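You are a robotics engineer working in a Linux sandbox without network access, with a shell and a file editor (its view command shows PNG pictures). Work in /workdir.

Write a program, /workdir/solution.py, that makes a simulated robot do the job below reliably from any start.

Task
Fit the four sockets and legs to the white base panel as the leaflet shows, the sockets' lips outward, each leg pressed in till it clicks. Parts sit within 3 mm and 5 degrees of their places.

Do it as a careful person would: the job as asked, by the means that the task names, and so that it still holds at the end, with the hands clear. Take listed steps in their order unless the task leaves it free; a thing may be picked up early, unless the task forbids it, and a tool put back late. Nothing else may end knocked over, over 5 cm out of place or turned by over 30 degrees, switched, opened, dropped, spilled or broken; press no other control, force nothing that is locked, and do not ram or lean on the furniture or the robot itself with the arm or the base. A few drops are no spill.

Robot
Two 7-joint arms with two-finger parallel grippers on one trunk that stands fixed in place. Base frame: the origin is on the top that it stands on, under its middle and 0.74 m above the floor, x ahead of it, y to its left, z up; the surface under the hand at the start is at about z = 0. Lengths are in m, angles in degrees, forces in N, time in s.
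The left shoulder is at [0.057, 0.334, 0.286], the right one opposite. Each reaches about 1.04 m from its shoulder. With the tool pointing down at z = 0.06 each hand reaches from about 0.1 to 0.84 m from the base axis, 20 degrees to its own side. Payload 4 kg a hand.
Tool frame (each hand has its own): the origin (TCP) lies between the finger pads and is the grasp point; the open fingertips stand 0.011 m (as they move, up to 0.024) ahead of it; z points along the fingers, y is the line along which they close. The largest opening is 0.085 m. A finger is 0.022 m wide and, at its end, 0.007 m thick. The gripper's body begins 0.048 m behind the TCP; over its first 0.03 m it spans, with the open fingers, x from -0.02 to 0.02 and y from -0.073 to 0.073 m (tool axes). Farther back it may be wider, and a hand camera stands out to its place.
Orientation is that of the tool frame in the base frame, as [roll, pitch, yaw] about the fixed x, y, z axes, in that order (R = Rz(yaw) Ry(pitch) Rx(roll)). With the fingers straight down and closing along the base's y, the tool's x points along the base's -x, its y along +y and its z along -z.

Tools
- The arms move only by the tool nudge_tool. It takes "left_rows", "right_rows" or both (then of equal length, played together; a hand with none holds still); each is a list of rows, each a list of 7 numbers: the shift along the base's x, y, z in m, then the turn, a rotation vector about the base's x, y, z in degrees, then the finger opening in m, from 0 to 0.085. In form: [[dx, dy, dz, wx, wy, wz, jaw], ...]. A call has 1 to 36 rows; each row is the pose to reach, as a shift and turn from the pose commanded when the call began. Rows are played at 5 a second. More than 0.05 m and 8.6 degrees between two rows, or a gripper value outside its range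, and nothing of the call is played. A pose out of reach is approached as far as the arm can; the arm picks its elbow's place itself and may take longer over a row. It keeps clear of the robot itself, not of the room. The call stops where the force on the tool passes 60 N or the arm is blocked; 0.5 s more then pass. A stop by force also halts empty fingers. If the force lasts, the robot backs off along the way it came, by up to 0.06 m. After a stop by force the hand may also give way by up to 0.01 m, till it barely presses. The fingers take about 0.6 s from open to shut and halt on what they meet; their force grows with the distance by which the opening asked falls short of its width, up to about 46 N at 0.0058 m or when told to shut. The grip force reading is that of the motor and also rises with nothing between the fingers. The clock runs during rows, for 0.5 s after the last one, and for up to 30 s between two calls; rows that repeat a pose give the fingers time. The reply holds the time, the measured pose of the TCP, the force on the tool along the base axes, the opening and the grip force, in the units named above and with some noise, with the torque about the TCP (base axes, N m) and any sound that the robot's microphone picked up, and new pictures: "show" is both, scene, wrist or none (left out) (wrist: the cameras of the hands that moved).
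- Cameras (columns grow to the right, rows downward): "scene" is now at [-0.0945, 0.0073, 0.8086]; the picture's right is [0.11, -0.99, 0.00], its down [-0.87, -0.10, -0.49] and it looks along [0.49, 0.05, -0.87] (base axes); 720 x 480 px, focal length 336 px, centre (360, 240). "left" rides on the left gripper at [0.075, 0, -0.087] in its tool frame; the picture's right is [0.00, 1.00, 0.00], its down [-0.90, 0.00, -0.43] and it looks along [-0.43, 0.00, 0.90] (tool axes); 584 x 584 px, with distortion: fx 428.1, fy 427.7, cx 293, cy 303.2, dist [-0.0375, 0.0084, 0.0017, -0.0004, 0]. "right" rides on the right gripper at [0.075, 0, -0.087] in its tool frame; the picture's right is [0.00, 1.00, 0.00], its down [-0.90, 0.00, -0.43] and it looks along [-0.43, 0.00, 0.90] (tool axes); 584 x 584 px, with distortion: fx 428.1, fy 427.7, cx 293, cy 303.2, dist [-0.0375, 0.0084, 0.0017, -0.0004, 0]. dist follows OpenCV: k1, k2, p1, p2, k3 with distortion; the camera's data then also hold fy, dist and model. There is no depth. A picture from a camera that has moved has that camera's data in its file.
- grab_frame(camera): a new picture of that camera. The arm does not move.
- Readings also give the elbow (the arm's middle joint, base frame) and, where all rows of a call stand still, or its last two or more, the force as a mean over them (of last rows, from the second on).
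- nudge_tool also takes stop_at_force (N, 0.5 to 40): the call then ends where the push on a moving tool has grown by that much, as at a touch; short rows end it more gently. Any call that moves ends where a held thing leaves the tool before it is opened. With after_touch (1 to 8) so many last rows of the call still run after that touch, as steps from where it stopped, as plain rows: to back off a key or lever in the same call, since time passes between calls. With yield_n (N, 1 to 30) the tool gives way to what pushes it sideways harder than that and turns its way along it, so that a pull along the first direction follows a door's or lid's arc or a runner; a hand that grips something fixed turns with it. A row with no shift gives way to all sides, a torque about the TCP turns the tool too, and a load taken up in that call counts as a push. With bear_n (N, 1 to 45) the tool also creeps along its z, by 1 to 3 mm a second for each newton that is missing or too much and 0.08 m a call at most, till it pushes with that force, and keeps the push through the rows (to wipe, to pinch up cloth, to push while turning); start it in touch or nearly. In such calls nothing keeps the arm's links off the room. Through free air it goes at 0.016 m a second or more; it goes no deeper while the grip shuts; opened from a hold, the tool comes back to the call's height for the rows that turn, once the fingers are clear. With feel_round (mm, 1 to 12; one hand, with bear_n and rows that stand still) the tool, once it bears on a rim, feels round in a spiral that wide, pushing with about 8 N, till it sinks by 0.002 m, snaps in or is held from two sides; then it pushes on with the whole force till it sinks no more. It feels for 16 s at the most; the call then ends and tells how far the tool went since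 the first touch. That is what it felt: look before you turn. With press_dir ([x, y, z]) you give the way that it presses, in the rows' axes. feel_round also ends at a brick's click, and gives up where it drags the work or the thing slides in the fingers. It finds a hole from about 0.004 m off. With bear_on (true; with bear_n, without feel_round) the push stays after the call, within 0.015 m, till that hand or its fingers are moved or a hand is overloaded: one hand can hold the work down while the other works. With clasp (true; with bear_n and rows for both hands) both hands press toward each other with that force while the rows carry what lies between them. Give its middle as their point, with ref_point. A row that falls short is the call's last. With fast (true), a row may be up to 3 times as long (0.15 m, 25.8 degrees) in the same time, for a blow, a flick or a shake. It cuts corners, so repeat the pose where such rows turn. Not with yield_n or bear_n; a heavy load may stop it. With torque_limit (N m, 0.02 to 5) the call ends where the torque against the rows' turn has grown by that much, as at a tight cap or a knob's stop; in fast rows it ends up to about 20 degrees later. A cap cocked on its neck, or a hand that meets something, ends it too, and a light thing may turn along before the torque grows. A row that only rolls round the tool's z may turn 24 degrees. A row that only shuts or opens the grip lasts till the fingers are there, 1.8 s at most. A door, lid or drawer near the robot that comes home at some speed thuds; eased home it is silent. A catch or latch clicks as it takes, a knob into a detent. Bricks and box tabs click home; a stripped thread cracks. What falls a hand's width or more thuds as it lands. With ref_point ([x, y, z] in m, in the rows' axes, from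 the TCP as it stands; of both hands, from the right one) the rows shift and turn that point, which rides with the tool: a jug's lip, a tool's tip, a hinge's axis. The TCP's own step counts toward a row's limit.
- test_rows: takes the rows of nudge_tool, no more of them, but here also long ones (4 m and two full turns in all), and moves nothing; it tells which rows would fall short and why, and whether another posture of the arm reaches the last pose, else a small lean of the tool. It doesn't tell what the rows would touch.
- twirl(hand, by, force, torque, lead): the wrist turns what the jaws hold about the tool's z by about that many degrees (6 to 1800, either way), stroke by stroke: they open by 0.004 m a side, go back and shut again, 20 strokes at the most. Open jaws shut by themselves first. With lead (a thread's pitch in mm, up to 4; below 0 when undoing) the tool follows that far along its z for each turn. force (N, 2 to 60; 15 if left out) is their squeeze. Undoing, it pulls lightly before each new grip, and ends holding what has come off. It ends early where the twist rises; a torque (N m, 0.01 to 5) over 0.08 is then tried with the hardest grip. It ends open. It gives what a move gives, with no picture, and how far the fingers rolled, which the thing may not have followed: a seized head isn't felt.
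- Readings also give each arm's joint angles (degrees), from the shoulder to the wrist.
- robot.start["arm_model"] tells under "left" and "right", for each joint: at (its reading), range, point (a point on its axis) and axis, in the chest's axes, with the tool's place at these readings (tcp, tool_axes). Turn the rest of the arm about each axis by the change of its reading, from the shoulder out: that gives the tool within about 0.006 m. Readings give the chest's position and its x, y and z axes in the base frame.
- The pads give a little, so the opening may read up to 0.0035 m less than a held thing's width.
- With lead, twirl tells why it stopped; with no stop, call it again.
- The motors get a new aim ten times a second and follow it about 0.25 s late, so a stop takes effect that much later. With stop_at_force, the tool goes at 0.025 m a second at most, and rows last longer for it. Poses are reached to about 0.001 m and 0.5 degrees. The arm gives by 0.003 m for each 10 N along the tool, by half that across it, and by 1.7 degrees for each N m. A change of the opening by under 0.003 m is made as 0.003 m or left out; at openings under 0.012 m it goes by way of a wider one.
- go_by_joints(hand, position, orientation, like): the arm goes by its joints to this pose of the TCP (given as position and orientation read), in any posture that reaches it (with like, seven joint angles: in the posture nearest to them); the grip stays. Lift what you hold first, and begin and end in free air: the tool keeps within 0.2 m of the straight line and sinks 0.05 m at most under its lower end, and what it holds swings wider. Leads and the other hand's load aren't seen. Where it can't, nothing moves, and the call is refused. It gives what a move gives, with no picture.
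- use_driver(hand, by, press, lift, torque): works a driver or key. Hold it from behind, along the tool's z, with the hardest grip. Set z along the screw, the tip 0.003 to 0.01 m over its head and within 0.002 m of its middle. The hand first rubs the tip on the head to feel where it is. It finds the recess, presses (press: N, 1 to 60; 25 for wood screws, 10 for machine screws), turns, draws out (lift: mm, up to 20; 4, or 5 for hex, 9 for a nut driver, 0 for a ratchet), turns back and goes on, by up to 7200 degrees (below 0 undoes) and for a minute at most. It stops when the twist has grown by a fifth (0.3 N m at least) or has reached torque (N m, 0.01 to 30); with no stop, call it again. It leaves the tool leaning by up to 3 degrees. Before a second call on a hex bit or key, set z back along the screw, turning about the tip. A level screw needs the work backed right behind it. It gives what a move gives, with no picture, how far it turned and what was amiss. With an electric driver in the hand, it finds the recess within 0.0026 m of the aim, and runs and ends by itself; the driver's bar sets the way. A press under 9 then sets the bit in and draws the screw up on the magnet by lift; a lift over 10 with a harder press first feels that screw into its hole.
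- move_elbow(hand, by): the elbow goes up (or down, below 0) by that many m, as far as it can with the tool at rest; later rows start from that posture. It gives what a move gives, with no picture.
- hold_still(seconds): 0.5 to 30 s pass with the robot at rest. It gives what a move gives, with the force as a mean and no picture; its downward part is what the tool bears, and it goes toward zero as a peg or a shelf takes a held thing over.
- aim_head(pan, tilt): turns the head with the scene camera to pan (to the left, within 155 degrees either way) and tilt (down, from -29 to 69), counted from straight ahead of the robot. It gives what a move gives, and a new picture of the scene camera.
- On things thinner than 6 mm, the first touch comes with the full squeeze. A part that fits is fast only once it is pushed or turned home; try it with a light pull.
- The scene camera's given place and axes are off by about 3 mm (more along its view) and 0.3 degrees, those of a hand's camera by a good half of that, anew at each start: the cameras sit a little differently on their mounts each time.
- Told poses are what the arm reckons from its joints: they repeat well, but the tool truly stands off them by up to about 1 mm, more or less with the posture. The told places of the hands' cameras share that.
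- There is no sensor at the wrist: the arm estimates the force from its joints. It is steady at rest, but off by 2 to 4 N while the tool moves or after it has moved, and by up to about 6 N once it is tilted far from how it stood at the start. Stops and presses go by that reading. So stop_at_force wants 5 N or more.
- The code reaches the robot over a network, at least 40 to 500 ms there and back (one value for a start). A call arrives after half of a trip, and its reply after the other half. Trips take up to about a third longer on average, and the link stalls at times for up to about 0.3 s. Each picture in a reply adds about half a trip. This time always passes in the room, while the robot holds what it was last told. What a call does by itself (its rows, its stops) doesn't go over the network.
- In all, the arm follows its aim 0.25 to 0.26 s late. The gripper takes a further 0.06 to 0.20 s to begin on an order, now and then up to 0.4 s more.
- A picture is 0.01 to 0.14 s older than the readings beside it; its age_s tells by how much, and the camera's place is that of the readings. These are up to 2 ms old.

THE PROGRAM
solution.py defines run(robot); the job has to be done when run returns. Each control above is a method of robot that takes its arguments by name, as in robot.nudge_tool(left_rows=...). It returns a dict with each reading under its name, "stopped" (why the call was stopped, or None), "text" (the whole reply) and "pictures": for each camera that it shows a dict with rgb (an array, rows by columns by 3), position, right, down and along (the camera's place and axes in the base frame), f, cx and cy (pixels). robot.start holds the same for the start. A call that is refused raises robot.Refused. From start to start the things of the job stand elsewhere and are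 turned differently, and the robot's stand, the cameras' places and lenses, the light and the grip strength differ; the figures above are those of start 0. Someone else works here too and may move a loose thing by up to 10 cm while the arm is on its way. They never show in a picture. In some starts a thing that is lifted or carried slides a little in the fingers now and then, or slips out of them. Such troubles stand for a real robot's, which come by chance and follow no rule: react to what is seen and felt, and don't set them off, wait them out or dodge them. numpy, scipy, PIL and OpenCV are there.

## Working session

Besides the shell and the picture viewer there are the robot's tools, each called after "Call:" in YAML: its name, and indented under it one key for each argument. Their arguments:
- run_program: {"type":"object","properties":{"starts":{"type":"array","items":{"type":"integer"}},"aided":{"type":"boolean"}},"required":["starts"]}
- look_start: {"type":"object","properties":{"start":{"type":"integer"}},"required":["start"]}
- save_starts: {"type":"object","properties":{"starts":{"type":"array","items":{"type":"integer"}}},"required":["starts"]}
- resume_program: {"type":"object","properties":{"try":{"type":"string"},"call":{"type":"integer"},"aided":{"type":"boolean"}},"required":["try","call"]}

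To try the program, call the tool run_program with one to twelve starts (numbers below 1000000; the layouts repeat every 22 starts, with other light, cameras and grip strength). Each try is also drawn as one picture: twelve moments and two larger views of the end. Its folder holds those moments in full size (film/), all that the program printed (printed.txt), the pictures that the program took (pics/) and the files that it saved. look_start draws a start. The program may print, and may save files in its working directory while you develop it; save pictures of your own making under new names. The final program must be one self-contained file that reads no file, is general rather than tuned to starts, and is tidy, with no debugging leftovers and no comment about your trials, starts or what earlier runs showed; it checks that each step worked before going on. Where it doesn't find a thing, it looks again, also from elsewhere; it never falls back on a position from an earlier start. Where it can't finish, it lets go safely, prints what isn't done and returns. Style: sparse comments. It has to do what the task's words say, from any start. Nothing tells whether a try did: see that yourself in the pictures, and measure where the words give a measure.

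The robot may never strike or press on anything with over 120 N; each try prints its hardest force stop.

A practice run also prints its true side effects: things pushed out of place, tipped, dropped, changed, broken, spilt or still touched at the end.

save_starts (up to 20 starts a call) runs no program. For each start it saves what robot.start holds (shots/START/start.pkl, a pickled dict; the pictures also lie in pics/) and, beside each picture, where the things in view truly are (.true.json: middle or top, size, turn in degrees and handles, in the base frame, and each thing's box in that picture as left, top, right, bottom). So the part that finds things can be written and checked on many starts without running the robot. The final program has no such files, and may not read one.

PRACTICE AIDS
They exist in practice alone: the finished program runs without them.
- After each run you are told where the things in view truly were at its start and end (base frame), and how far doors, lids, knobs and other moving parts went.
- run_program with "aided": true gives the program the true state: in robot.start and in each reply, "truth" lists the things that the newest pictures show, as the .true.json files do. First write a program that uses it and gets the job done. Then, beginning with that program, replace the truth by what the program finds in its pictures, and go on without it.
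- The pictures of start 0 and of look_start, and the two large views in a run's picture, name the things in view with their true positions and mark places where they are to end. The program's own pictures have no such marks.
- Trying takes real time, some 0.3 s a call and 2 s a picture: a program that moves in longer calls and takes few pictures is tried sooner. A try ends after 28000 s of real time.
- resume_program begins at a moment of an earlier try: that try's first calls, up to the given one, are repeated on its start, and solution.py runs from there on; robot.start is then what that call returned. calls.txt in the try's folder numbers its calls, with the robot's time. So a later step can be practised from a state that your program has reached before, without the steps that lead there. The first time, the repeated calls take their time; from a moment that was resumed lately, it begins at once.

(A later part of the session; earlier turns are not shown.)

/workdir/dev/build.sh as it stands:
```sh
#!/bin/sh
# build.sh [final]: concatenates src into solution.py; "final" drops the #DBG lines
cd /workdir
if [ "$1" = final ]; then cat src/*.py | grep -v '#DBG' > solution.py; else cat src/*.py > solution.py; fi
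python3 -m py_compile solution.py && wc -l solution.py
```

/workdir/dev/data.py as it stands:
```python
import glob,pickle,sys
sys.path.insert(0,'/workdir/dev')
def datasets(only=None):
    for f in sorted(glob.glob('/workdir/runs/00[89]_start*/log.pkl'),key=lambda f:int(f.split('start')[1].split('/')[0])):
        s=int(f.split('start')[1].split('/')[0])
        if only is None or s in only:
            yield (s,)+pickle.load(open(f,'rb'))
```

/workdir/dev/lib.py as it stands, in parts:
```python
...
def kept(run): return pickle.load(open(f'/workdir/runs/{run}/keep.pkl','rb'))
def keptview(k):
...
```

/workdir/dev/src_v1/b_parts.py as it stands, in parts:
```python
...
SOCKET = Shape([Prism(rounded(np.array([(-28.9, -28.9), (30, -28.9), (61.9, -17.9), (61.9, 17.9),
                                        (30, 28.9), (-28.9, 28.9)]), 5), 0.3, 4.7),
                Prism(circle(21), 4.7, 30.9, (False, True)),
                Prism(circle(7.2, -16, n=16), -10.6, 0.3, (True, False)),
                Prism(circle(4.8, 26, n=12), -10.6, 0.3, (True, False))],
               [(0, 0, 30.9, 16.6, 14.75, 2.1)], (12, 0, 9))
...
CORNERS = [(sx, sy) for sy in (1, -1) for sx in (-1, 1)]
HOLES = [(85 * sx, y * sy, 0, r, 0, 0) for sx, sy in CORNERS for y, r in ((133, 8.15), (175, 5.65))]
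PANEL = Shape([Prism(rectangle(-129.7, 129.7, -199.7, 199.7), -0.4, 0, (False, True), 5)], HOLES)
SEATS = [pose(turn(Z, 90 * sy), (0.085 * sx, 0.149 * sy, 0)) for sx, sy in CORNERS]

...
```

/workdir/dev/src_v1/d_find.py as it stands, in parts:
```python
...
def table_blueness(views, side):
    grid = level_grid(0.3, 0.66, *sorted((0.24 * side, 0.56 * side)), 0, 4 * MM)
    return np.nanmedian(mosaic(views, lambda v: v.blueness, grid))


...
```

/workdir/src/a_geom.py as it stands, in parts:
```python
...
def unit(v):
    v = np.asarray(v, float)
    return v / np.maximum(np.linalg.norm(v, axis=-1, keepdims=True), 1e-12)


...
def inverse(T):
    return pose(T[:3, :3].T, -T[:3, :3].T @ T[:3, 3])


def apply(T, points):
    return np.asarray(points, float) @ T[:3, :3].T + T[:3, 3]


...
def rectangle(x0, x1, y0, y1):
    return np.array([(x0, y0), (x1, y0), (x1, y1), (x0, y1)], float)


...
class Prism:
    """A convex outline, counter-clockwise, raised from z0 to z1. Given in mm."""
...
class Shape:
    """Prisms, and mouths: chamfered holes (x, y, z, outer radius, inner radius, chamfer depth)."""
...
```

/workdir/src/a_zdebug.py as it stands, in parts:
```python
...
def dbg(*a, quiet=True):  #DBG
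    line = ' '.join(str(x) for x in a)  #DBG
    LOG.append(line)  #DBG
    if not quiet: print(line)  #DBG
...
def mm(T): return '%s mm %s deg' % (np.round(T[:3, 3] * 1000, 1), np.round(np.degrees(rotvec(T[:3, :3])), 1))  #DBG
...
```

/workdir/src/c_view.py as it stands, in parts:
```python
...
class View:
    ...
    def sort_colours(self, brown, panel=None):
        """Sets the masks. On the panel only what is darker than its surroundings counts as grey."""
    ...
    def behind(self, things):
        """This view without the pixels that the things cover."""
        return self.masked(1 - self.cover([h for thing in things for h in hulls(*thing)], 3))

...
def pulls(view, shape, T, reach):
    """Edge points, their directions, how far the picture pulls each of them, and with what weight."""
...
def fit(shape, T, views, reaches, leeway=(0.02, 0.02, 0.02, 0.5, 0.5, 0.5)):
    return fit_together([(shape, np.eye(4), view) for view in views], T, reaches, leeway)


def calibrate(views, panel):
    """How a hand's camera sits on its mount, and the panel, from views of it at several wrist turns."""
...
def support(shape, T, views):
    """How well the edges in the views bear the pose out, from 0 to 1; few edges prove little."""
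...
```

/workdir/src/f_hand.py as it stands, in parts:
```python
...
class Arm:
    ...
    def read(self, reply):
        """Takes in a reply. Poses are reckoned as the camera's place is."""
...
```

View /workdir/runs/014_start0/film.png

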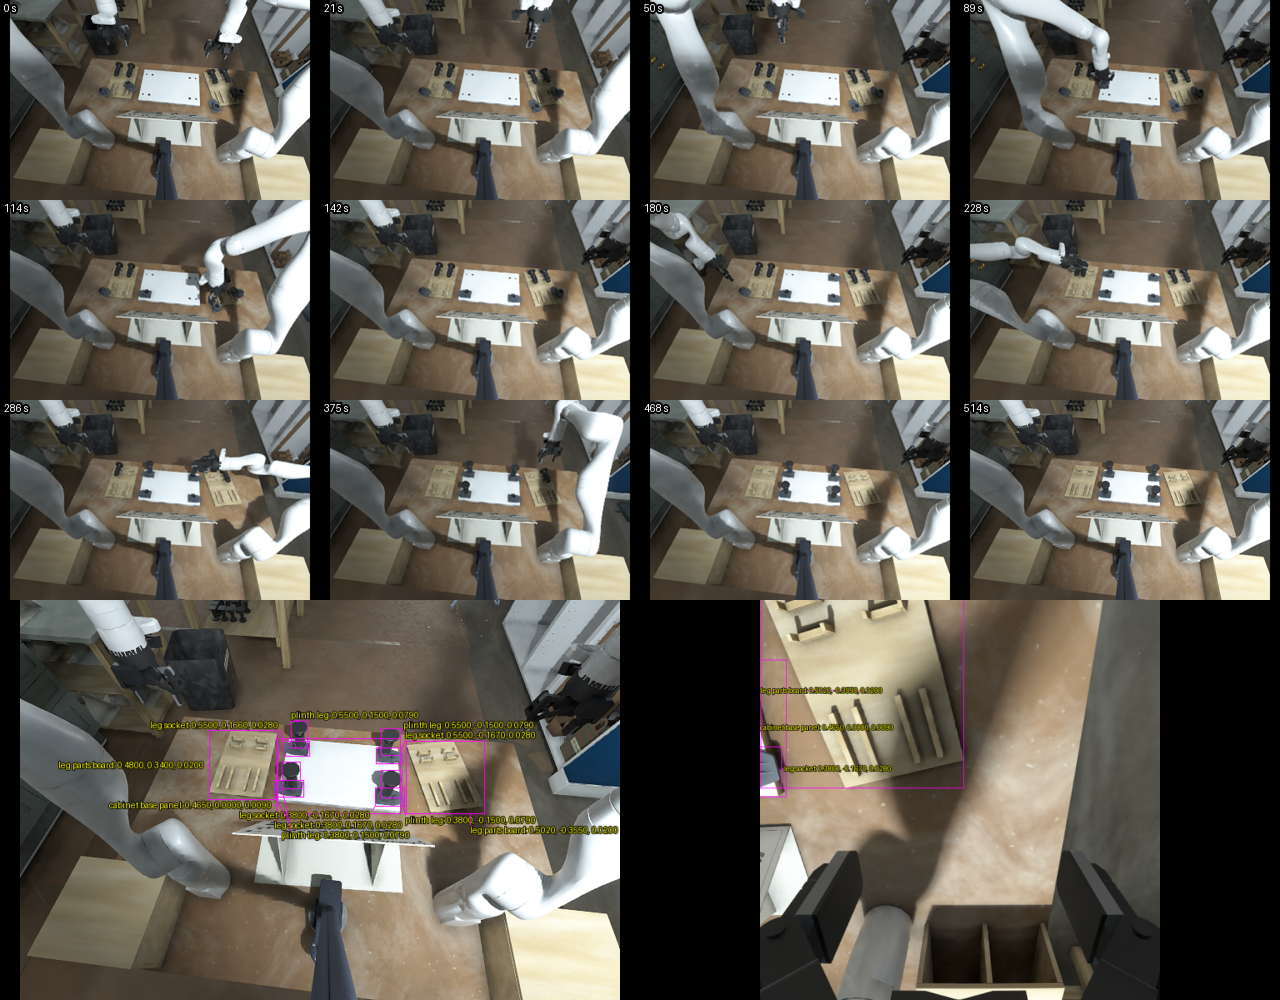

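```bash
cd /workdir && cat > /tmp/a.py <<'E'
exec(open('/workdir/dev/lib.py').read())
L=open('runs/014_start0/dbg.txt').read().splitlines()
K=kept('014_start0')
for i,k in enumerate(K):
    prev=[l for l in L[max(0,k[1]-4):k[1]] if ' height ' in l and l.startswith('socket')]
    if not prev: continue
    seat=int(prev[0].split()[1]); v=keptview(k)
    S=fit(SOCKET,v.panel@SEATS[seat],[v],(3,2,1,.7,.5))
    P=fit(PANEL,v.panel,[v.behind([(SOCKET,S)])],(3,2,1,.7,.5),(.02,.02,.002,.002,.002,.2))
    print(i,seat,mm(inverse(P@SEATS[seat])@S))
# hole positions against the panel edges
for i in (0,4,5,9):
    v=keptview(K[i]); v.T=v.told@K[12 if K[12][0]==K[i][0] else 18][3]
    P=fit(PANEL,K[12][5],[v],(4,3,2,1,.7,.5),(.02,.02,.002,.002,.002,.2))
    pts,ac,pull,w=pulls(v,PANEL,P,1); Q=apply(inverse(P),pts)*1e3; A=ac@P[:3,:3]; s=-1 if i<5 else 1
    out=[]
    for y in (133,175):
        m=(abs(Q[:,1]*s-y)<9)&(abs(abs(Q[:,0])-85)<9); rad=unit(np.c_[Q[m,0]-85*np.sign(Q[m,0]),Q[m,1]-y*s])
        J=np.c_[A[m,1]*s,(A[m,:2]*rad).sum(1)]; out.append(np.linalg.lstsq(J*np.sqrt(w[m])[:,None],pull[m]*np.sqrt(w[m]),rcond=None)[0]*1e3)
    m=Q[:,1]*s>199; print(i,out,'end edge',np.average(pull[m]/ (A[m,1]*s),weights=w[m])*1e3)
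E
python3 /tmp/a.py
```

```text
16 0 [ 0.3 -0.2 -0.4] mm [ 0.1  0.2 -0. ] deg
23 2 [-0.1 -1.  -1.8] mm [ 0.2  0.3 -0.2] deg
30 3 [ 0.6  0.3 -1.2] mm [ 0.1 -0.3 -0.2] deg
37 1 [ 0.5  0.1 -0.1] mm [-0.1  0.1  0.2] deg
0 [array([0.159, 0.159]), array([0.216, 0.06 ])] end edge -0.5769129278871533
4 [array([0.356, 0.1  ]), array([0.321, 0.085])] end edge -0.4623290882817486
5 [array([0.198, 0.092]), array([ 0.113, -0.006])] end edge -0.5933274930988698
9 [array([0.379, 0.007]), array([0.259, 0.061])] end edge -0.3237665136478321
```

```bash
cd /workdir && cat > /tmp/a.py <<'E'
exec(open('/workdir/dev/lib.py').read())
K=kept('014_start0')
P0=K[12][5]
for hx,hy,y1,y2,hxx in ((129.7,199.7,133,175,85),(129.7,199.7,134,176,85),(130,200,134,176,85),(129.85,199.85,134,176,85),(129.7,199.7,133.5,175.5,85),(130.2,200.2,134,176,85)):
    HOLES = [(hxx * sx, y * sy, 0, r, 0, 0) for sx, sy in CORNERS for y, r in ((y1, 8.2), (y2, 5.7))]
    PANEL = Shape([Prism(rectangle(-hx,hx,-hy,hy), -0.4, 0, (False, True), 5)], HOLES)
    for ids in (range(0,5),range(5,10)):
        vs=[keptview(K[i]) for i in ids]
        b=table_blueness(vs,1 if ids[0] else -1)
        for v in vs: v.sort_colours(b)
        m,P=calibrate(vs,P0)
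        r=[pulls(v,PANEL,P,1) for v in vs]; pull=np.concatenate([x[2] for x in r]); w=np.concatenate([x[3] for x in r])
        print(hx,y1,mm(m),mm(P),'%.3f rms %.3f'%(support(PANEL,P,vs),np.sqrt(np.average(pull**2,weights=w))*1e3))
E
python3 /tmp/a.py
```

```text
129.7 133 [ 0.4 -0.9 -3.5] mm [-0.2  0.  -0. ] deg [464.8  -1.4  16.9] mm [ 0.1  0.  -0.1] deg 0.756 rms 0.304
129.7 133 [-0.6 -0.9 -0.4] mm [-0.1  0.2 -0.1] deg [465.1  -0.6  18.4] mm [-0.2 -0.   0. ] deg 0.750 rms 0.321
129.7 134 [ 0.4 -0.9 -3.5] mm [-0.2  0.   0. ] deg [464.8  -0.8  16.7] mm [-0.1  0.  -0.1] deg 0.779 rms 0.278
129.7 134 [-0.6 -0.8 -0.3] mm [-0.1  0.2 -0.1] deg [465.1  -1.2  18.2] mm [-0.  -0.   0.1] deg 0.777 rms 0.266
130 134 [ 0.5 -0.7 -4. ] mm [-0.2  0.  -0. ] deg [464.8  -0.7  16.6] mm [-0.1  0.  -0.1] deg 0.794 rms 0.249
130 134 [-0.7 -0.7 -0.8] mm [-0.1  0.2 -0.1] deg [465.1  -1.3  18.1] mm [-0. -0.  0.] deg 0.784 rms 0.256
129.85 134 [ 0.4 -0.8 -3.7] mm [-0.2  0.   0. ] deg [464.8  -0.8  16.7] mm [-0.1  0.  -0.1] deg 0.789 rms 0.259
129.85 134 [-0.6 -0.8 -0.6] mm [-0.1  0.2 -0.1] deg [465.1  -1.2  18.2] mm [-0. -0.  0.] deg 0.784 rms 0.254
129.7 133.5 [ 0.4 -0.9 -3.5] mm [-0.2  0.   0. ] deg [464.8  -1.1  16.8] mm [ 0.   0.  -0.1] deg 0.781 rms 0.270
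129.7 133.5 [-0.6 -0.9 -0.4] mm [-0.1  0.2 -0.1] deg [465.1  -0.9  18.3] mm [-0.1 -0.   0. ] deg 0.779 rms 0.266
130.2 134 [ 0.5 -0.6 -4.3] mm [-0.2  0.  -0. ] deg [464.8  -0.6  16.6] mm [-0.   0.  -0.1] deg 0.792 rms 0.254
130.2 134 [-0.7 -0.6 -1.1] mm [-0.   0.2 -0.1] deg [465.1  -1.5  18.1] mm [-0. -0.  0.] deg 0.776 rms 0.276
```

```bash
cd /workdir && sed -i 's/((133, 8.15), (175, 5.65))/((134, 8.2), (176, 5.7))/; s/rectangle(-129.7, 129.7, -199.7, 199.7)/rectangle(-130, 130, -200, 200)/; s/0.149 \* sy/0.15 * sy/' src/b_parts.py && dev/build.sh
```

```text
1401 solution.py
```

Call:
run_program:
  starts: [1,2,3,4,5,6,7,8,9,10]

```text
start 1: the program ran to its end; ended at 476 s after 170 calls; force stops 0; side effects: none; picture: runs/015_start1/film.png
truly, at the start (base frame, m): cabinet base panel middle [0.466, 0.005, 0.009], turned 92.0 degrees; leg socket middle [0.366, -0.448, 0.031], turned 58.0 degrees; leg socket middle [0.44, -0.27, 0.03], turned -70.0 degrees; leg socket middle [0.348, 0.301, 0.03], turned 48.0 degrees; leg socket middle [0.466, 0.465, 0.021], turned 137.0 degrees; plinth leg middle [0.539, -0.408, 0.041], turned 88.0 degrees; plinth leg middle [0.542, -0.318, 0.041], turned 88.0 degrees; plinth leg middle [0.56, 0.287, 0.041], turned 85.0 degrees; plinth leg middle [0.569, 0.376, 0.041], turned 85.0 degrees; leg parts board middle [0.495, 0.338, 0.02], turned 85.0 degrees; leg leaflet middle [0.155, 0.002, 0.133], turned 90.0 degrees; leg parts board middle [0.471, -0.361, 0.02], turned 88.0 degrees
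truly, at the end (base frame, m): cabinet base panel middle [0.466, 0.005, 0.009], turned 92.0 degrees; leg socket middle [0.555, -0.159, 0.028], turned -88.0 degrees; leg socket middle [0.386, -0.163, 0.028], turned -88.0 degrees; leg socket middle [0.377, 0.17, 0.028], turned 92.0 degrees; leg socket middle [0.547, 0.174, 0.028], turned 92.0 degrees; plinth leg middle [0.385, -0.147, 0.079], turned -172.0 degrees; plinth leg middle [0.555, -0.142, 0.079], turned 155.0 degrees; plinth leg middle [0.547, 0.158, 0.079], turned 25.0 degrees; plinth leg middle [0.377, 0.153, 0.079], turned -10.0 degrees; leg parts board middle [0.471, -0.361, 0.02], turned 88.0 degrees; leg parts board middle [0.495, 0.338, 0.02], turned 85.0 degrees
press 1 force 33 click at 0.7
press 3 force 26 click at -0.9
press 0 force 22 click at 0.6
press 2 force 29 click at -0.7
Done: four sockets and four legs are in.

start 2: the program ran to its end; ended at 494 s after 186 calls; force stops 0; side effects: none; picture: runs/015_start2/film.png
truly, at the start (base frame, m): cabinet base panel middle [0.479, 0.014, 0.009], turned 84.0 degrees; leg socket middle [0.481, -0.497, 0.022], turned 97.0 degrees; leg socket middle [0.323, -0.422, 0.024], turned 169.0 degrees; leg socket middle [0.437, 0.469, 0.021], turned -3.0 degrees; leg socket middle [0.328, 0.312, 0.025], turned -136.0 degrees; plinth leg middle [0.569, -0.382, 0.041], turned 110.0 degrees; plinth leg middle [0.538, -0.298, 0.041], turned 110.0 degrees; plinth leg middle [0.55, 0.295, 0.041], turned 90.0 degrees; plinth leg middle [0.55, 0.385, 0.041], turned 90.0 degrees; leg parts board middle [0.48, 0.34, 0.02], turned 90.0 degrees; leg parts board middle [0.488, -0.364, 0.02], turned 110.0 degrees; leg leaflet middle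 [0.18, -0.01, 0.133], turned 87.0 degrees
truly, at the end (base frame, m): cabinet base panel middle [0.479, 0.014, 0.009], turned 84.0 degrees; leg socket middle [0.548, -0.16, 0.028], turned -96.0 degrees; leg socket middle [0.378, -0.144, 0.028], turned -95.0 degrees; leg socket middle [0.41, 0.187, 0.028], turned 85.0 degrees; leg socket middle [0.579, 0.171, 0.028], turned 85.0 degrees; plinth leg middle [0.38, -0.127, 0.079], turned -171.0 degrees; plinth leg middle [0.549, -0.144, 0.079], turned 159.0 degrees; plinth leg middle [0.578, 0.155, 0.079], turned 22.0 degrees; plinth leg middle [0.409, 0.171, 0.079], turned -3.0 degrees; leg parts board middle [0.488, -0.364, 0.02], turned 110.0 degrees; leg parts board middle [0.48, 0.34, 0.02], turned 90.0 degrees
the socket isn't where it was; looking again
press 1 force 30 click at 0.3
press 3 force 39 click at -0.9
press 0 force 31 click at 0.4
press 2 force 36 click at -1.0
Done: four sockets and four legs are in.

start 3: the program ran to its end; ended at 546 s after 185 calls; force stops 0; side effects: none; picture: runs/015_start3/film.png
truly, at the start (base frame, m): cabinet base panel middle [0.438, -0.025, 0.009], turned 88.0 degrees; leg socket middle [0.561, -0.479, 0.021], turned -16.0 degrees; leg socket middle [0.397, -0.295, 0.035], turned 180.0 degrees; leg socket middle [0.392, 0.202, 0.025], turned 165.0 degrees; leg socket middle [0.335, 0.445, 0.021], turned 136.0 degrees; plinth leg middle [0.55, -0.385, 0.041], turned 90.0 degrees; plinth leg middle [0.55, -0.295, 0.041], turned 90.0 degrees; plinth leg middle [0.532, 0.267, 0.041], turned 88.0 degrees; plinth leg middle [0.535, 0.357, 0.041], turned 88.0 degrees; leg parts board middle [0.463, 0.314, 0.02], turned 88.0 degrees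; leg parts board middle [0.48, -0.34, 0.02], turned 90.0 degrees; leg leaflet middle [0.168, 0.007, 0.133], turned 89.0 degrees
truly, at the end (base frame, m): cabinet base panel middle [0.438, -0.025, 0.009], turned 88.0 degrees; leg socket middle [0.518, -0.194, 0.028], turned -92.0 degrees; leg socket middle [0.348, -0.189, 0.028], turned -92.0 degrees; leg socket middle [0.358, 0.144, 0.028], turned 88.0 degrees; leg socket middle [0.528, 0.139, 0.028], turned 88.0 degrees; plinth leg middle [0.348, -0.172, 0.079], turned -168.0 degrees; plinth leg middle [0.518, -0.178, 0.079], turned 158.0 degrees; plinth leg middle [0.528, 0.122, 0.079], turned 14.0 degrees; plinth leg middle [0.358, 0.127, 0.079], turned -19.0 degrees; leg parts board middle [0.48, -0.34, 0.02], turned 90.0 degrees; leg parts board middle [0.463, 0.314, 0.02], turned 88.0 degrees
the socket left the fingers; looking again
press 3 force 29 click at -1.0
press 1 force 22 click at 0.6
press 0 force 23 click at 0.7
press 2 force 31 click at -1.2
Done: four sockets and four legs are in.

start 4: the program ran to its end; ended at 468 s after 170 calls; force stops 0; side effects: none; picture: runs/015_start4/film.png
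truly, at the start (base frame, m): cabinet base panel middle [0.467, 0.013, 0.009], turned 92.0 degrees; leg socket middle [0.432, -0.208, 0.021], turned 179.0 degrees; leg socket middle [0.343, -0.493, 0.021], turned -130.0 degrees; leg socket middle [0.517, 0.477, 0.021], turned 165.0 degrees; leg socket middle [0.405, 0.313, 0.035], turned 106.0 degrees; plinth leg middle [0.524, -0.392, 0.041], turned 91.0 degrees; plinth leg middle [0.523, -0.302, 0.041], turned 91.0 degrees; plinth leg middle [0.569, 0.282, 0.041], turned 90.0 degrees; plinth leg middle [0.569, 0.372, 0.041], turned 90.0 degrees; leg parts board middle [0.454, -0.348, 0.02], turned 91.0 degrees; leg leaflet middle [0.178, -0.023, 0.133], turned 92.0 degrees; leg parts board middle [0.499, 0.327, 0.02], turned 90.0 degrees
truly, at the end (base frame, m): cabinet base panel middle [0.467, 0.013, 0.009], turned 92.0 degrees; leg socket middle [0.387, -0.156, 0.028], turned -88.0 degrees; leg socket middle [0.557, -0.151, 0.028], turned -88.0 degrees; leg socket middle [0.547, 0.182, 0.028], turned 92.0 degrees; leg socket middle [0.377, 0.177, 0.028], turned 92.0 degrees; plinth leg middle [0.387, -0.139, 0.079], turned -171.0 degrees; plinth leg middle [0.557, -0.134, 0.079], turned 154.0 degrees; plinth leg middle [0.548, 0.165, 0.079], turned 21.0 degrees; plinth leg middle [0.378, 0.16, 0.079], turned -9.0 degrees; leg parts board middle [0.454, -0.348, 0.02], turned 91.0 degrees; leg parts board middle [0.499, 0.327, 0.02], turned 90.0 degrees
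press 1 force 15 click at 0.4
press 3 force 24 click at -1.1
press 0 force 22 click at 0.4
press 2 force 35 click at -1.0
Done: four sockets and four legs are in.

start 5: the program ran to its end; ended at 568 s after 194 calls; force stops 0; side effects: none; picture: runs/015_start5/film.png
truly, at the start (base frame, m): cabinet base panel middle [0.472, -0.006, 0.009], turned 89.0 degrees; leg socket middle [0.322, -0.407, 0.021], turned 68.0 degrees; leg socket middle [0.402, -0.325, 0.035], turned -177.0 degrees; leg socket middle [0.363, 0.355, 0.033], turned 0.0 degrees; leg socket middle [0.408, 0.471, 0.021], turned -36.0 degrees; plinth leg middle [0.559, -0.407, 0.041], turned 93.0 degrees; plinth leg middle [0.554, -0.317, 0.041], turned 93.0 degrees; plinth leg middle [0.525, 0.276, 0.041], turned 80.0 degrees; plinth leg middle [0.54, 0.365, 0.041], turned 80.0 degrees; leg parts board middle [0.464, 0.332, 0.02], turned 80.0 degrees; leg leaflet middle [0.178, -0.022, 0.133], turned 95.0 degrees; leg parts board middle [0.487, -0.366, 0.02], turned 93.0 degrees
truly, at the end (base frame, m): cabinet base panel middle [0.472, -0.006, 0.009], turned 89.0 degrees; leg socket middle [0.322, -0.407, 0.021], turned 68.0 degrees; leg socket middle [0.384, -0.17, 0.028], turned -91.0 degrees; leg socket middle [0.561, 0.158, 0.028], turned 89.0 degrees; plinth leg middle [0.559, -0.407, 0.041], turned 93.0 degrees; plinth leg middle [0.554, -0.317, 0.041], turned 93.0 degrees; plinth leg middle [0.525, 0.276, 0.041], turned 80.0 degrees; plinth leg middle [0.54, 0.365, 0.041], turned 80.0 degrees; leg parts board middle [0.487, -0.366, 0.02], turned 93.0 degrees; leg leaflet middle [0.178, -0.022, 0.133], turned 95.0 degrees
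the left arm stopped: out of reach; looking again
the left arm stopped: out of reach
the left arm stopped: out of reach; looking again
the left arm stopped: out of reach
the left arm stopped: out of reach; looking again
the left arm stopped: out of reach
the left arm stopped: out of reach; looking again
the left arm stopped: out of reach
the left arm stopped: out of reach; looking again
the left arm stopped: out of reach
the left arm stopped: out of reach; looking again
the left arm stopped: out of reach
the left arm stopped: out of reach; looking again
the left arm stopped: out of reach
the left arm stopped: out of reach; looking again
the left arm stopped: out of reach
the left arm stopped: out of reach; looking again
the left arm stopped: out of reach
the left arm stopped: out of reach; looking again
the left arm stopped: out of reach
the left arm stopped: out of reach; looking again
the left arm stopped: out of reach
the left arm stopped: out of reach; looking again
the left arm stopped: out of reach
the left arm stopped: out of reach; looking again
the left arm stopped: out of reach
the left arm stopped: out of reach; looking again
the left arm stopped: out of reach
the left arm stopped: out of reach; looking again
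the left arm stopped: out of reach
the left arm stopped: out of reach; looking again
the left arm stopped: out of reach
the left arm stopped: out of reach; looking again
the left arm stopped: out of reach
the left arm stopped: out of reach; looking again
the left arm stopped: out of reach
the left arm stopped: out of reach; looking again
the left arm stopped: out of reach
the left arm stopped: out of reach; looking again
the left arm stopped: out of reach
the left arm stopped: out of reach; looking again
the left arm stopped: out of reach
Not done: the far right socket, the near left leg, the far left leg, the near right leg, the far right leg

start 6: the program ran to its end; ended at 478 s after 189 calls; force stops 0; side effects: none; picture: runs/015_start6/film.png
truly, at the start (base frame, m): cabinet base panel middle [0.475, -0.017, 0.009], turned 94.0 degrees; leg socket middle [0.336, -0.419, 0.023], turned -152.0 degrees; leg socket middle [0.445, -0.254, 0.025], turned -143.0 degrees; leg socket middle [0.369, 0.446, 0.021], turned 175.0 degrees; leg socket middle [0.637, 0.156, 0.021], turned -49.0 degrees; plinth leg middle [0.584, -0.396, 0.041], turned 94.0 degrees; plinth leg middle [0.579, -0.306, 0.041], turned 94.0 degrees; plinth leg middle [0.547, 0.293, 0.041], turned 97.0 degrees; plinth leg middle [0.537, 0.382, 0.041], turned 97.0 degrees; leg parts board middle [0.512, -0.355, 0.02], turned 94.0 degrees; leg parts board middle [0.473, 0.33, 0.02], turned 97.0 degrees; leg leaflet middle [0.176, -0.01, 0.133], turned 93.0 degrees
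truly, at the end (base frame, m): cabinet base panel middle [0.475, -0.017, 0.009], turned 94.0 degrees; leg socket middle [0.571, -0.177, 0.028], turned -86.0 degrees; leg socket middle [0.401, -0.189, 0.028], turned -86.0 degrees; leg socket middle [0.38, 0.144, 0.028], turned 93.0 degrees; leg socket middle [0.55, 0.154, 0.028], turned 94.0 degrees; plinth leg middle [0.4, -0.172, 0.079], turned -177.0 degrees; plinth leg middle [0.57, -0.161, 0.079], turned 164.0 degrees; plinth leg middle [0.551, 0.138, 0.079], turned 17.0 degrees; plinth leg middle [0.381, 0.127, 0.079], turned -6.0 degrees; leg parts board middle [0.512, -0.355, 0.02], turned 94.0 degrees; leg parts board middle [0.473, 0.33, 0.02], turned 97.0 degrees
the socket left the fingers; looking again
press 3 force 38 click at -0.8
press 1 force 27 click at -0.2
press 2 force 21 click at -0.7
press 0 force 26 click at -0.3
Done: four sockets and four legs are in.

start 7: the program ran to its end; ended at 482 s after 179 calls; force stops 0; side effects: none; picture: runs/015_start7/film.png
truly, at the start (base frame, m): cabinet base panel middle [0.465, 0.0, 0.009], turned 90.0 degrees; leg socket middle [0.365, -0.413, 0.035], turned -145.0 degrees; leg socket middle [0.376, -0.264, 0.031], turned -65.0 degrees; leg socket middle [0.329, 0.292, 0.029], turned 84.0 degrees; leg socket middle [0.534, 0.224, 0.025], turned 5.0 degrees; plinth leg middle [0.553, -0.399, 0.041], turned 88.0 degrees; plinth leg middle [0.556, -0.309, 0.041], turned 88.0 degrees; plinth leg middle [0.55, 0.295, 0.041], turned 90.0 degrees; plinth leg middle [0.55, 0.385, 0.041], turned 90.0 degrees; leg parts board middle [0.48, 0.34, 0.02], turned 90.0 degrees; leg parts board middle [0.485, -0.352, 0.02], turned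 88.0 degrees; leg leaflet middle [0.155, -0.014, 0.133], turned 90.0 degrees
truly, at the end (base frame, m): cabinet base panel middle [0.465, 0.0, 0.009], turned 90.0 degrees; leg socket middle [0.55, -0.167, 0.028], turned -90.0 degrees; leg socket middle [0.38, -0.167, 0.028], turned -90.0 degrees; leg socket middle [0.38, 0.166, 0.028], turned 90.0 degrees; leg socket middle [0.55, 0.166, 0.028], turned 90.0 degrees; plinth leg middle [0.38, -0.15, 0.079], turned -176.0 degrees; plinth leg middle [0.55, -0.15, 0.079], turned 156.0 degrees; plinth leg middle [0.55, 0.15, 0.079], turned 17.0 degrees; plinth leg middle [0.38, 0.15, 0.079], turned -12.0 degrees; leg parts board middle [0.485, -0.352, 0.02], turned 88.0 degrees; leg parts board middle [0.48, 0.34, 0.02], turned 90.0 degrees
the right arm stopped: out of reach; looking again
the right arm stopped: out of reach
press 1 force 28 click at 0.8
press 3 force 20 click at -1.1
press 0 force 12 click at 0.5
press 2 force 35 click at -1.1
Done: four sockets and four legs are in.

start 8: the program ran to its end; ended at 466 s after 179 calls; force stops 0; side effects: none; picture: runs/015_start8/film.png
truly, at the start (base frame, m): cabinet base panel middle [0.467, 0.005, 0.009], turned 88.0 degrees; leg socket middle [0.43, -0.475, 0.022], turned 87.0 degrees; leg socket middle [0.356, -0.249, 0.021], turned -117.0 degrees; leg socket middle [0.427, 0.49, 0.021], turned 53.0 degrees; leg socket middle [0.622, 0.094, 0.021], turned -94.0 degrees; plinth leg middle [0.58, -0.397, 0.041], turned 89.0 degrees; plinth leg middle [0.582, -0.307, 0.041], turned 89.0 degrees; plinth leg middle [0.572, 0.291, 0.041], turned 89.0 degrees; plinth leg middle [0.574, 0.381, 0.041], turned 89.0 degrees;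 leg parts board middle [0.511, -0.351, 0.02], turned 89.0 degrees; leg parts board middle [0.503, 0.337, 0.02], turned 89.0 degrees; leg leaflet middle [0.172, -0.022, 0.133], turned 86.0 degrees
truly, at the end (base frame, m): cabinet base panel middle [0.467, 0.005, 0.009], turned 88.0 degrees; leg socket middle [0.546, -0.164, 0.028], turned -92.0 degrees; leg socket middle [0.376, -0.158, 0.028], turned -92.0 degrees; leg socket middle [0.388, 0.175, 0.028], turned 88.0 degrees; leg socket middle [0.558, 0.169, 0.028], turned 88.0 degrees; plinth leg middle [0.377, -0.142, 0.079], turned -172.0 degrees; plinth leg middle [0.547, -0.147, 0.079], turned 156.0 degrees; plinth leg middle [0.557, 0.152, 0.079], turned 20.0 degrees; plinth leg middle [0.532, 0.332, 0.034], turned 83.0 degrees; leg parts board middle [0.511, -0.351, 0.02], turned 89.0 degrees; leg parts board middle [0.503, 0.337, 0.02], turned 89.0 degrees
press 1 force 26 click at 0.5
press 3 force 21 click at -0.8
the leg left the fingers; looking again
the leg left the fingers; looking again
press 2 force 30 click at -0.7
Not done: the near left leg

start 9: the program ran to its end; ended at 445 s after 171 calls; force stops 0; side effects: none; picture: runs/015_start9/film.png
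truly, at the start (base frame, m): cabinet base panel middle [0.493, 0.02, 0.009], turned 94.0 degrees; leg socket middle [0.447, -0.493, 0.021], turned -74.0 degrees; leg socket middle [0.34, -0.286, 0.03], turned -59.0 degrees; leg socket middle [0.648, 0.144, 0.021], turned 106.0 degrees; leg socket middle [0.43, 0.228, 0.031], turned -38.0 degrees; plinth leg middle [0.55, -0.385, 0.041], turned 90.0 degrees; plinth leg middle [0.55, -0.295, 0.041], turned 90.0 degrees; plinth leg middle [0.55, 0.295, 0.041], turned 90.0 degrees; plinth leg middle [0.55, 0.385, 0.041], turned 90.0 degrees; leg parts board middle [0.48, 0.34, 0.02], turned 90.0 degrees; leg parts board middle [0.48, -0.34, 0.02], turned 90.0 degrees; leg leaflet middle [0.175, -0.001, 0.133], turned 92.0 degrees
truly, at the end (base frame, m): cabinet base panel middle [0.493, 0.02, 0.009], turned 94.0 degrees; leg socket middle [0.422, -0.153, 0.028], turned -86.0 degrees; leg socket middle [0.591, -0.14, 0.028], turned -86.0 degrees; leg socket middle [0.565, 0.192, 0.028], turned 94.0 degrees; leg socket middle [0.396, 0.179, 0.028], turned 94.0 degrees; plinth leg middle [0.42, -0.136, 0.079], turned -173.0 degrees; plinth leg middle [0.589, -0.123, 0.079], turned 153.0 degrees; plinth leg middle [0.567, 0.176, 0.079], turned 18.0 degrees; plinth leg middle [0.397, 0.163, 0.079], turned 0.0 degrees; leg parts board middle [0.48, 0.34, 0.02], turned 90.0 degrees; leg parts board middle [0.48, -0.34, 0.02], turned 90.0 degrees
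press 1 force 32 click at 1.2
press 3 force 35 click at -0.5
press 0 force 15 click at 1.3
press 2 force 34 click at -0.6
Done: four sockets and four legs are in.

start 10: the program ran to its end; ended at 581 s after 205 calls; force stops 0; side effects: none; picture: runs/015_start10/film.png
truly, at the start (base frame, m): cabinet base panel middle [0.465, 0.0, 0.009], turned 90.0 degrees; leg socket middle [0.413, -0.473, 0.022], turned 86.0 degrees; leg socket middle [0.37, -0.248, 0.029], turned -157.0 degrees; leg socket middle [0.421, 0.248, 0.03], turned 39.0 degrees; leg socket middle [0.359, 0.422, 0.034], turned 91.0 degrees; plinth leg middle [0.555, -0.39, 0.041], turned 91.0 degrees; plinth leg middle [0.554, -0.3, 0.041], turned 91.0 degrees; plinth leg middle [0.55, 0.295, 0.041], turned 90.0 degrees; plinth leg middle [0.55, 0.385, 0.041], turned 90.0 degrees; leg parts board middle [0.48, 0.34, 0.02], turned 90.0 degrees; leg parts board middle [0.485, -0.346, 0.02], turned 91.0 degrees; leg leaflet middle [0.175, 0.019, 0.133], turned 90.0 degrees
truly, at the end (base frame, m): cabinet base panel middle [0.465, 0.0, 0.009], turned 90.0 degrees; leg socket middle [0.55, -0.166, 0.028], turned -90.0 degrees; leg socket middle [0.38, -0.167, 0.028], turned -90.0 degrees; leg socket middle [0.38, 0.166, 0.028], turned 90.0 degrees; leg socket middle [0.55, 0.166, 0.028], turned 90.0 degrees; plinth leg middle [0.38, -0.15, 0.079], turned -170.0 degrees; plinth leg middle [0.55, -0.15, 0.079], turned 161.0 degrees; plinth leg middle [0.38, 0.15, 0.079], turned -31.0 degrees; plinth leg middle [0.55, 0.15, 0.079], turned 23.0 degrees; leg parts board middle [0.485, -0.346, 0.02], turned 91.0 degrees; leg parts board middle [0.474, 0.34, 0.02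], turned 90.0 degrees
the leg didn't go in; looking again
the leg didn't go in; looking again
the leg left the fingers; looking again
press 3 force 33 click at -0.2
press 1 force 31 click at 0.4
press 2 force 27 click at -0.4
press 0 force 26 click at 0.5
Done: four sockets and four legs are in.
```

```bash
cd /workdir && cat > dev/around.sh <<'E'
#!/bin/sh
# around.sh RUN NTH BEFORE AFTER [width]: log lines around the nth trouble
f=/workdir/runs/$1/dbg.txt
n=$(grep -v '^  view' $f | grep -n '^!!' | sed -n "$2p" | cut -d: -f1)
grep -v '^  view' $f | sed -n "$((n-$3)),$((n+$4))p" | sed -e 's/the force on the tool changed by as much as was asked[^[]*/TOUCH/' -e 's/  */ /g' -e 's/\[ /[/g' -e "s/{'stop_at_force': /sf/" | cut -c1-${5:-330}
E
chmod +x dev/around.sh; dev/around.sh 015_start5 1 4 3 420; echo; dev/around.sh 015_start7 1 3 4 420; echo; dev/around.sh 015_start10 1 12 1 200;  dev/around.sh 015_start10 2 12 1 200
```

```text
plan right socket [0.32 -0.411 0.02 ] 3 cost 1.37 + inf 
plan left socket [0.32 -0.411 0.02 ] 3 cost 3.37 + 0.33 (array([79., 65., -8., 37., 29., 67., -144.]), (array([35., 74., -41., 36., 40., 79., 48.]), -146))
== step left socket [0.32 -0.411 0.02 ] 3 [0. 0. 34.3] mm [-178.5 23.5 0. ] deg
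 l t199.6 n28 [0.285 -0.361 0.158] off [7.3 42.1 41.3 1.4 0.8 -2.6] F [-1. 0.9 0.3] gap 0.0851 ['left hand out of reach, approached as far as the arm can: row 23 (row 23: the arm would meet the other arm; short by 0.03 m and 2.0 degrees)'] q [76, 56, -9, 49, 29, 64, -141]
!! t200 the left arm stopped: out of reach
 l t201.4 n4 [0.286 -0.362 0.159] off [0.6 -0. 0.7 -0.1 -0. -0. ] F [-1.1 0.4 0.3] gap 0.0851 q [76, 56, -9, 50, 29, 64, -141]
 l t202.4 n4 [0.286 -0.362 0.159] off [17.5 -8.4 -45.7 -0.1 -0. -0. ] F [-0.9 0.3 0.2] gap 0.0851 ['left hand out of reach, approached as far as the arm can: row 1 (row 1: the arm would meet the other arm; short by 0.01 m and 0.0 degrees)'] q [76, 56, -9, 50, 29, 64, -141]
 l t208.1 n24 [0.437 0.47 0.32 ] off [-0.4 0.3 -0.3 0.2 -0.2 0.4] F [-0.4 0.6 -1.4] gap 0.0851 q [-20, 13, 1, 89, 0, 77, 20]

plan right socket [0.328 0.286 0.028] 0 cost 2.59 + 1.89 (array([75., 61., -27., 55., 54., 81., -99.]), (array([34., 69., -46., 56., 32., 79., -55.]), -165))
== step right socket [0.328 0.286 0.028] 0 [3.6 0. 35.9] mm [134.8 -103.5 -17.8] deg
 r t179.3 n23 [0.273 0.268 0.123] off [2.3 -16. 3.7 -0.2 0.6 -0.4] F [0.2 1.3 0.7] gap 0.0853 ['right hand out of reach, approached as far as the arm can: row 21 (row 21: the arm would meet the other arm; short by 0.004 m and 0.0 degrees)'] q [74, 58, -25, 59, 52, 79, -100]
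!! t179 the right arm stopped: out of reach
 r t180.8 n4 [0.274 0.267 0.124] off [0.5 -0.6 0.7 0.3 0. 0.1] F [-0.8 0.8 1. ] gap 0.0853 q [74, 58, -25, 60, 52, 79, -100]
 r t181.9 n4 [0.265 0.269 0.14 ] off [15.8 -3.3 -26.9 0.1 0. 0.1] F [-0.8 0.4 0.8] gap 0.0853 ['right hand out of reach, approached as far as the arm can: row 2 (row 2: the arm would meet the other arm; short by 0.021 m and 0.0 degrees)'] q [75, 57, -26, 58, 52, 81, -99]
 r t187.1 n22 [0.421 -0.47 0.321] off [-0.2 -0.3 0.7 0. 0. 0.1] F [-1.3 0.2 0.9] gap 0.0853 q [-26, 11, -6, 91, 1, 78, 20]
 r t191.1 n14 [0.471 -0.145 0.396] off [-0.4 0.8 -0.2 -0.1 0.1 -0. ] F [0.7 0.6 0.2] gap 0.0853 q [4, 22, -34, 66, 12, 95, 56]

 l t232.5 n4 [0.598 0.294 0.042] off [-0.2 0.1 0.4 0.1 0.1 -0.1] F [0.2 1.5 0. ] gap 0.0528 q [3, 64, 1, 53, -2, 86, -2]
 l t234.6 n4 [0.598 0.294 0.102] off [0.2 -0.1 -0.4 -0. -0.1 -0. ] F [-1.1 -0.3 -0.5] gap 0.0528 q [3, 60, 1, 51, -2, 92, -2]
held leg slid [-0.7 -0.3 11.1] turned 30.2 ratings [0.04 0.07 0.06 0.06 0.09 0.13] 55
 l t241.1 n20 [0.498 0.301 0.162] off [0.7 -0.5 -0.2 -0.1 0.3 -0.1] F [-2.1 0.7 0.2] gap 0.0528 q [-64, 52, -54, 112, -22, 38, 111]
held leg slid [-0.2 1.2 0.8] turned 11.7 ratings [0.26 0.25 0.27 0.26 0.26 0.28] 6
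panel moved [0. -1.8 0.6] mm [-0.1 -0. -0. ] deg support 0.68 seat 0.58
 l t244.6 n11 [0.549 0.157 0.173] off [-0.1 0. -0.2 -0. -0. -0.1] F [-0.3 0.3 1.4] gap 0.0528 q [-20, 37, -36, 96, -9, 43, 74]
held leg slid [1.3 -0.4 -1.5] turned 2.2 ratings [0.26 0.26 0.25 0.25 0.27 0.26] 54
 l t247.6 n3 [0.549 0.157 0.165] off [0.2 -0.1 0.2 0. -0.2 0.1] F [-1.3 1.1 -0.3] gap 0.0528 q [-18, 37, -34, 97, -8, 42, 73]
 l t249.7 n22 [0.549 0.156 0.162] off [0.3 -0.8 29.6 0. -0.2 0. ] F [-1.6 1.2 1.4] gap 0.0528 sf10} stopped in row 6 (left hand): TOUCH[-18, 37, -34, 97, -7, 41, 73]
held leg slid [0.1 -0.1 -0.2] turned 1.0 ratings [0.27 0.26 0.27 0.27 0.26 0.27] 6
leg 1 height 25.7
!! t250 the leg didn't go in
 l t251.6 n4 [0.548 0.157 0.202] off [-0.7 0.6 -0. -0. 0.1 0.1] F [0.1 1.3 1.3] gap 0.0528 q [-18, 34, -35, 94, -8, 47, 71]
found leg [602.7 383.3 40.4] mm [-1.1 -88.7 1.1] deg
 l t273.5 n14 [0.43 0.47 0.32] off [0.6 -0.3 -0.3 -0. 0.1 0.1] F [-0.8 1.7 1.4] gap 0.0528 q [-31, 13, -13, 90, 3, 78, 18]
 l t275.1 joints [0.429 0.47 0.32 ] None q [-23. 12. -3. 90. 1. 77. 20.] wanted [-23. 12. -2. 90. 0. 78. 21.]
 l t279.7 n18 [0.455 0.279 0.162] off [-0.8 0.7 0.1 -0. 0. -0. ] F [-0.6 -0.2 2.7] gap 0.0528 q [-62, 38, -43, 134, -76, 28, 154]
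held leg slid [-0.9 0.7 0.3] turned 4.7 ratings [0.28 0.26 0.28 0.28 0.27 0.27] 6
panel moved [0.1 -0.1 0.9] mm [-0.1 -0.1 0.1] deg support 0.66 seat 0.56
 l t283.6 n11 [0.546 0.156 0.172] off [-0.5 -0. -0. 0.1 -0.3 0.1] F [-1.1 0.2 1.9] gap 0.0528 q [7, 27, 0, 105, -37, 38, 72]
held leg slid [0.1 -0.2 -0.3] turned 1.8 ratings [0.27 0.27 0.25 0.28 0.25 0.27] 6
 l t285.3 n3 [0.547 0.156 0.166] off [0.9 0.3 0.3 -0. -0.1 0.1] F [0.5 0.1 1.1] gap 0.0528 q [9, 28, 1, 104, -34, 38, 70]
 l t287.7 n22 [0.547 0.155 0.162] off [0.4 -0.3 29.1 0.1 -0. 0.1] F [1.3 0.2 1.6] gap 0.0528 sf10} stopped in row 8 (left hand): TOUCH[8, 28, 1, 105, -35, 37, 70]
held leg slid [0. 0.2 0.5] turned 2.5 ratings [0.25 0.25 0.25 0.25 0.26 0.25] 53
leg 1 height 24.7
!! t288 the leg didn't go in
 l t290.7 n4 [0.547 0.156 0.203] off [0.3 0.5 0.2 -0.1 -0.1 -0. ] F [-1.3 0.2 0. ] gap 0.0528 q [10, 25, 2, 102, -31, 43, 66]
```

```bash
cd /workdir && dev/around.sh 015_start8 1 6 0 200; dev/around.sh 015_start8 2 14 0 200; grep -v "^  " runs/015_start8/dbg.txt | sed -n '/^!!/,$p' | grep "^plan\|^found\|^seed\|^!!\|^==" | sed -e 's/  */ /g' | cut -c1-170
```

```text
lying leg moved [0.2 -0.2 0.2 0. -0.2 -0.1] rating 0.29
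 l t316.1 n8 [0.62 0.38 0.041] off [-0.2 -0.2 0. -0.1 -0.1 -0.2] F [2.2 1. 0.7] gap 0.0752 sf10} q [-5, 61, -1, 58, 2, 76, 5]
 l t317.8 n4 [0.62 0.38 0.041] off [0. -0. 0.2 -0.1 -0.2 -0.2] F [2.1 1.1 0.8] gap 0.0525 q [-5, 61, -1, 58, 2, 76, 5]
 l t319.2 n4 [0.62 0.38 0.101] off [-0.6 -0.2 -0.2 -0. 0. -0. ] F [1.6 -0.3 -1.1] gap 0.0525 q [-5, 57, -1, 56, 2, 83, 5]
held leg slid [-0.1 0.1 0.5] turned 0.5 ratings [0.31 0.34 0.25 0.13 0.22 0.09] 6
 l t322.5 n25 [0.528 0.353 0.143] off [122.2 35.5 -19.2 35. 37.4 39.9] F [1.2 0.3 1.8] gap 0.0437 stopped in row 11 (left hand): the held thing left the tool; the commanded pose is now the q [-27, 44,
!! t322 the leg left the fingers
seat 1 socket known off 0.5 mm 1.6 deg rating 0.53
seed [0.519 0.336] blob 0.58 rating 0.36 leg
found leg [581.9 323.5 40.2] mm [-23. -93.8 4.3] deg
 l t347.2 n14 [0.431 0.471 0.32 ] off [0.1 0.7 -0.1 0.1 0.1 -0. ] F [0.3 -0.8 1.5] gap 0.0851 q [-23, 13, -3, 90, 1, 78, 20]
plan left leg [0.535 0.333 0.035] 0 cost 0.99 + inf 
plan right leg [0.585 -0.397 0.04 ] 2 cost 1.37 + 1.26 (array([-11., 62., -15., 43., 14., 92., -1.]), (array([-55., 89., -67., 112., 5., 44., 107.]), 104))
== step right leg [0.585 -0.397 0.04 ] 2 [4.9 0. -1.2] mm [109. -3.6 -139.5] deg
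 r t350.3 n10 [0.649 -0.399 0.116] off [-0.1 -0.3 -0.8 0.1 0.1 0.2] F [0.4 0.1 1.3] gap 0.0851 q [-10, 62, -14, 43, 12, 92, 0]
lying leg moved [0.6 -0.4 0.9 0.3 0.1 -0.1] rating 0.37
 r t351.8 n4 [0.639 -0.399 0.079] off [-0.1 0.2 -0.2 0.1 -0. 0.1] F [-1.2 -0.1 0.8] gap 0.0752 q [-11, 62, -14, 49, 12, 85, -1]
lying leg moved [-0.1 0.1 0. 0.4 -0.1 0.1] rating 0.39
 r t354.0 n8 [0.628 -0.399 0.039] off [-0.3 -0.6 -0.9 0.1 0.1 0. ] F [-0.6 1.1 0.4] gap 0.0752 sf10} q [-11, 63, -13, 54, 13, 79, -1]
 r t355.8 n4 [0.629 -0.398 0.041] off [0. 0.9 0.7 0.1 0.2 0. ] F [-1.1 0.6 2.5] gap 0.0528 q [-11, 63, -13, 54, 13, 79, -1]
 r t357.0 n4 [0.628 -0.398 0.101] off [-0.1 -0.4 -0.2 -0. -0.2 0.1] F [-0.3 0. -0.3] gap 0.0423 stopped in row 4 (right hand): the held thing left the tool; the commanded pose is now the q [-12, 59, -
!! t357 the leg left the fingers
!! t322 the leg left the fingers
seed [0.519 0.336] blob 0.58 rating 0.36 leg
found leg [581.9 323.5 40.2] mm [-23. -93.8 4.3] deg
plan left leg [0.535 0.333 0.035] 0 cost 0.99 + inf 
plan right leg [ 0.585 -0.397 0.04 ] 2 cost 1.37 + 1.26 (array([-11., 62., -15., 43., 14., 92., -1.]), (array([-55., 89., -67., 112., 5., 44., 107.]), 104))
== step right leg [ 0.585 -0.397 0.04 ] 2 [ 4.9 0. -1.2] mm [ 109. -3.6 -139.5] deg
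!! t357 the leg left the fingers
seed [ 0.583 -0.4 ] blob 0.58 rating 0.41 leg
seed [ 0.699 -0.596] blob 0.41 rating 0.21 socket
seed [ 0.239 -0.5 ] blob 0.36 rating 0.00 socket
seed [ 0.259 -0.484] blob 0.30 rating 0.00 socket
seed [ 0.231 -0.524] blob 0.26 rating 0.00 socket
seed [ 0.675 -0.588] blob 0.25 rating 0.06 socket
found leg [ 634.2 -397.6 39.8] mm [ -9. -88.8 8.2] deg
plan left leg [0.535 0.333 0.035] 0 cost 0.99 + inf 
plan right leg [ 0.586 -0.397 0.04 ] 2 cost 1.37 + 2.18 (array([-12., 62., -21., 42., 18., 92., -2.]), (array([-59., 92., -70., 116., 13., 39., 99.]), 99))
== step right leg [ 0.586 -0.397 0.04 ] 2 [ 4.9 0. -1.2] mm [ 105.3 -10.1 -134.8] deg
plan left leg [0.535 0.333 0.035] 0 cost 0.99 + inf 
plan right leg [0.535 0.333 0.035] 0 cost 2.99 + inf 
seed [0.519 0.336] blob 0.58 rating 0.37 leg
found leg [581.9 323.4 40.3] mm [ 1.9 -97.4 -18. ] deg
seed [ 0.447 -0.132] blob 0.60 rating 0.07 socket
seed [ 0.423 -0.14 ] blob 0.41 rating 0.07 socket
seed [ 0.471 -0.14 ] blob 0.40 rating 0.07 socket
seed [ 0.703 -0.596] blob 0.39 rating 0.20 socket
seed [ 0.243 -0.5 ] blob 0.36 rating 0.00 socket
seed [ 0.463 -0.112] blob 0.32 rating 0.07 leg
seed [ 0.263 -0.484] blob 0.28 rating 0.00 socket
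seed [ 0.679 -0.588] blob 0.27 rating 0.02 socket
seed [ 0.431 -0.112] blob 0.27 rating 0.05 socket
seed [ 0.231 -0.524] blob 0.26 rating 0.00 socket
plan left leg [0.535 0.332 0.035] 0 cost 0.99 + inf 
plan right leg [0.535 0.332 0.035] 0 cost 2.99 + inf 
```

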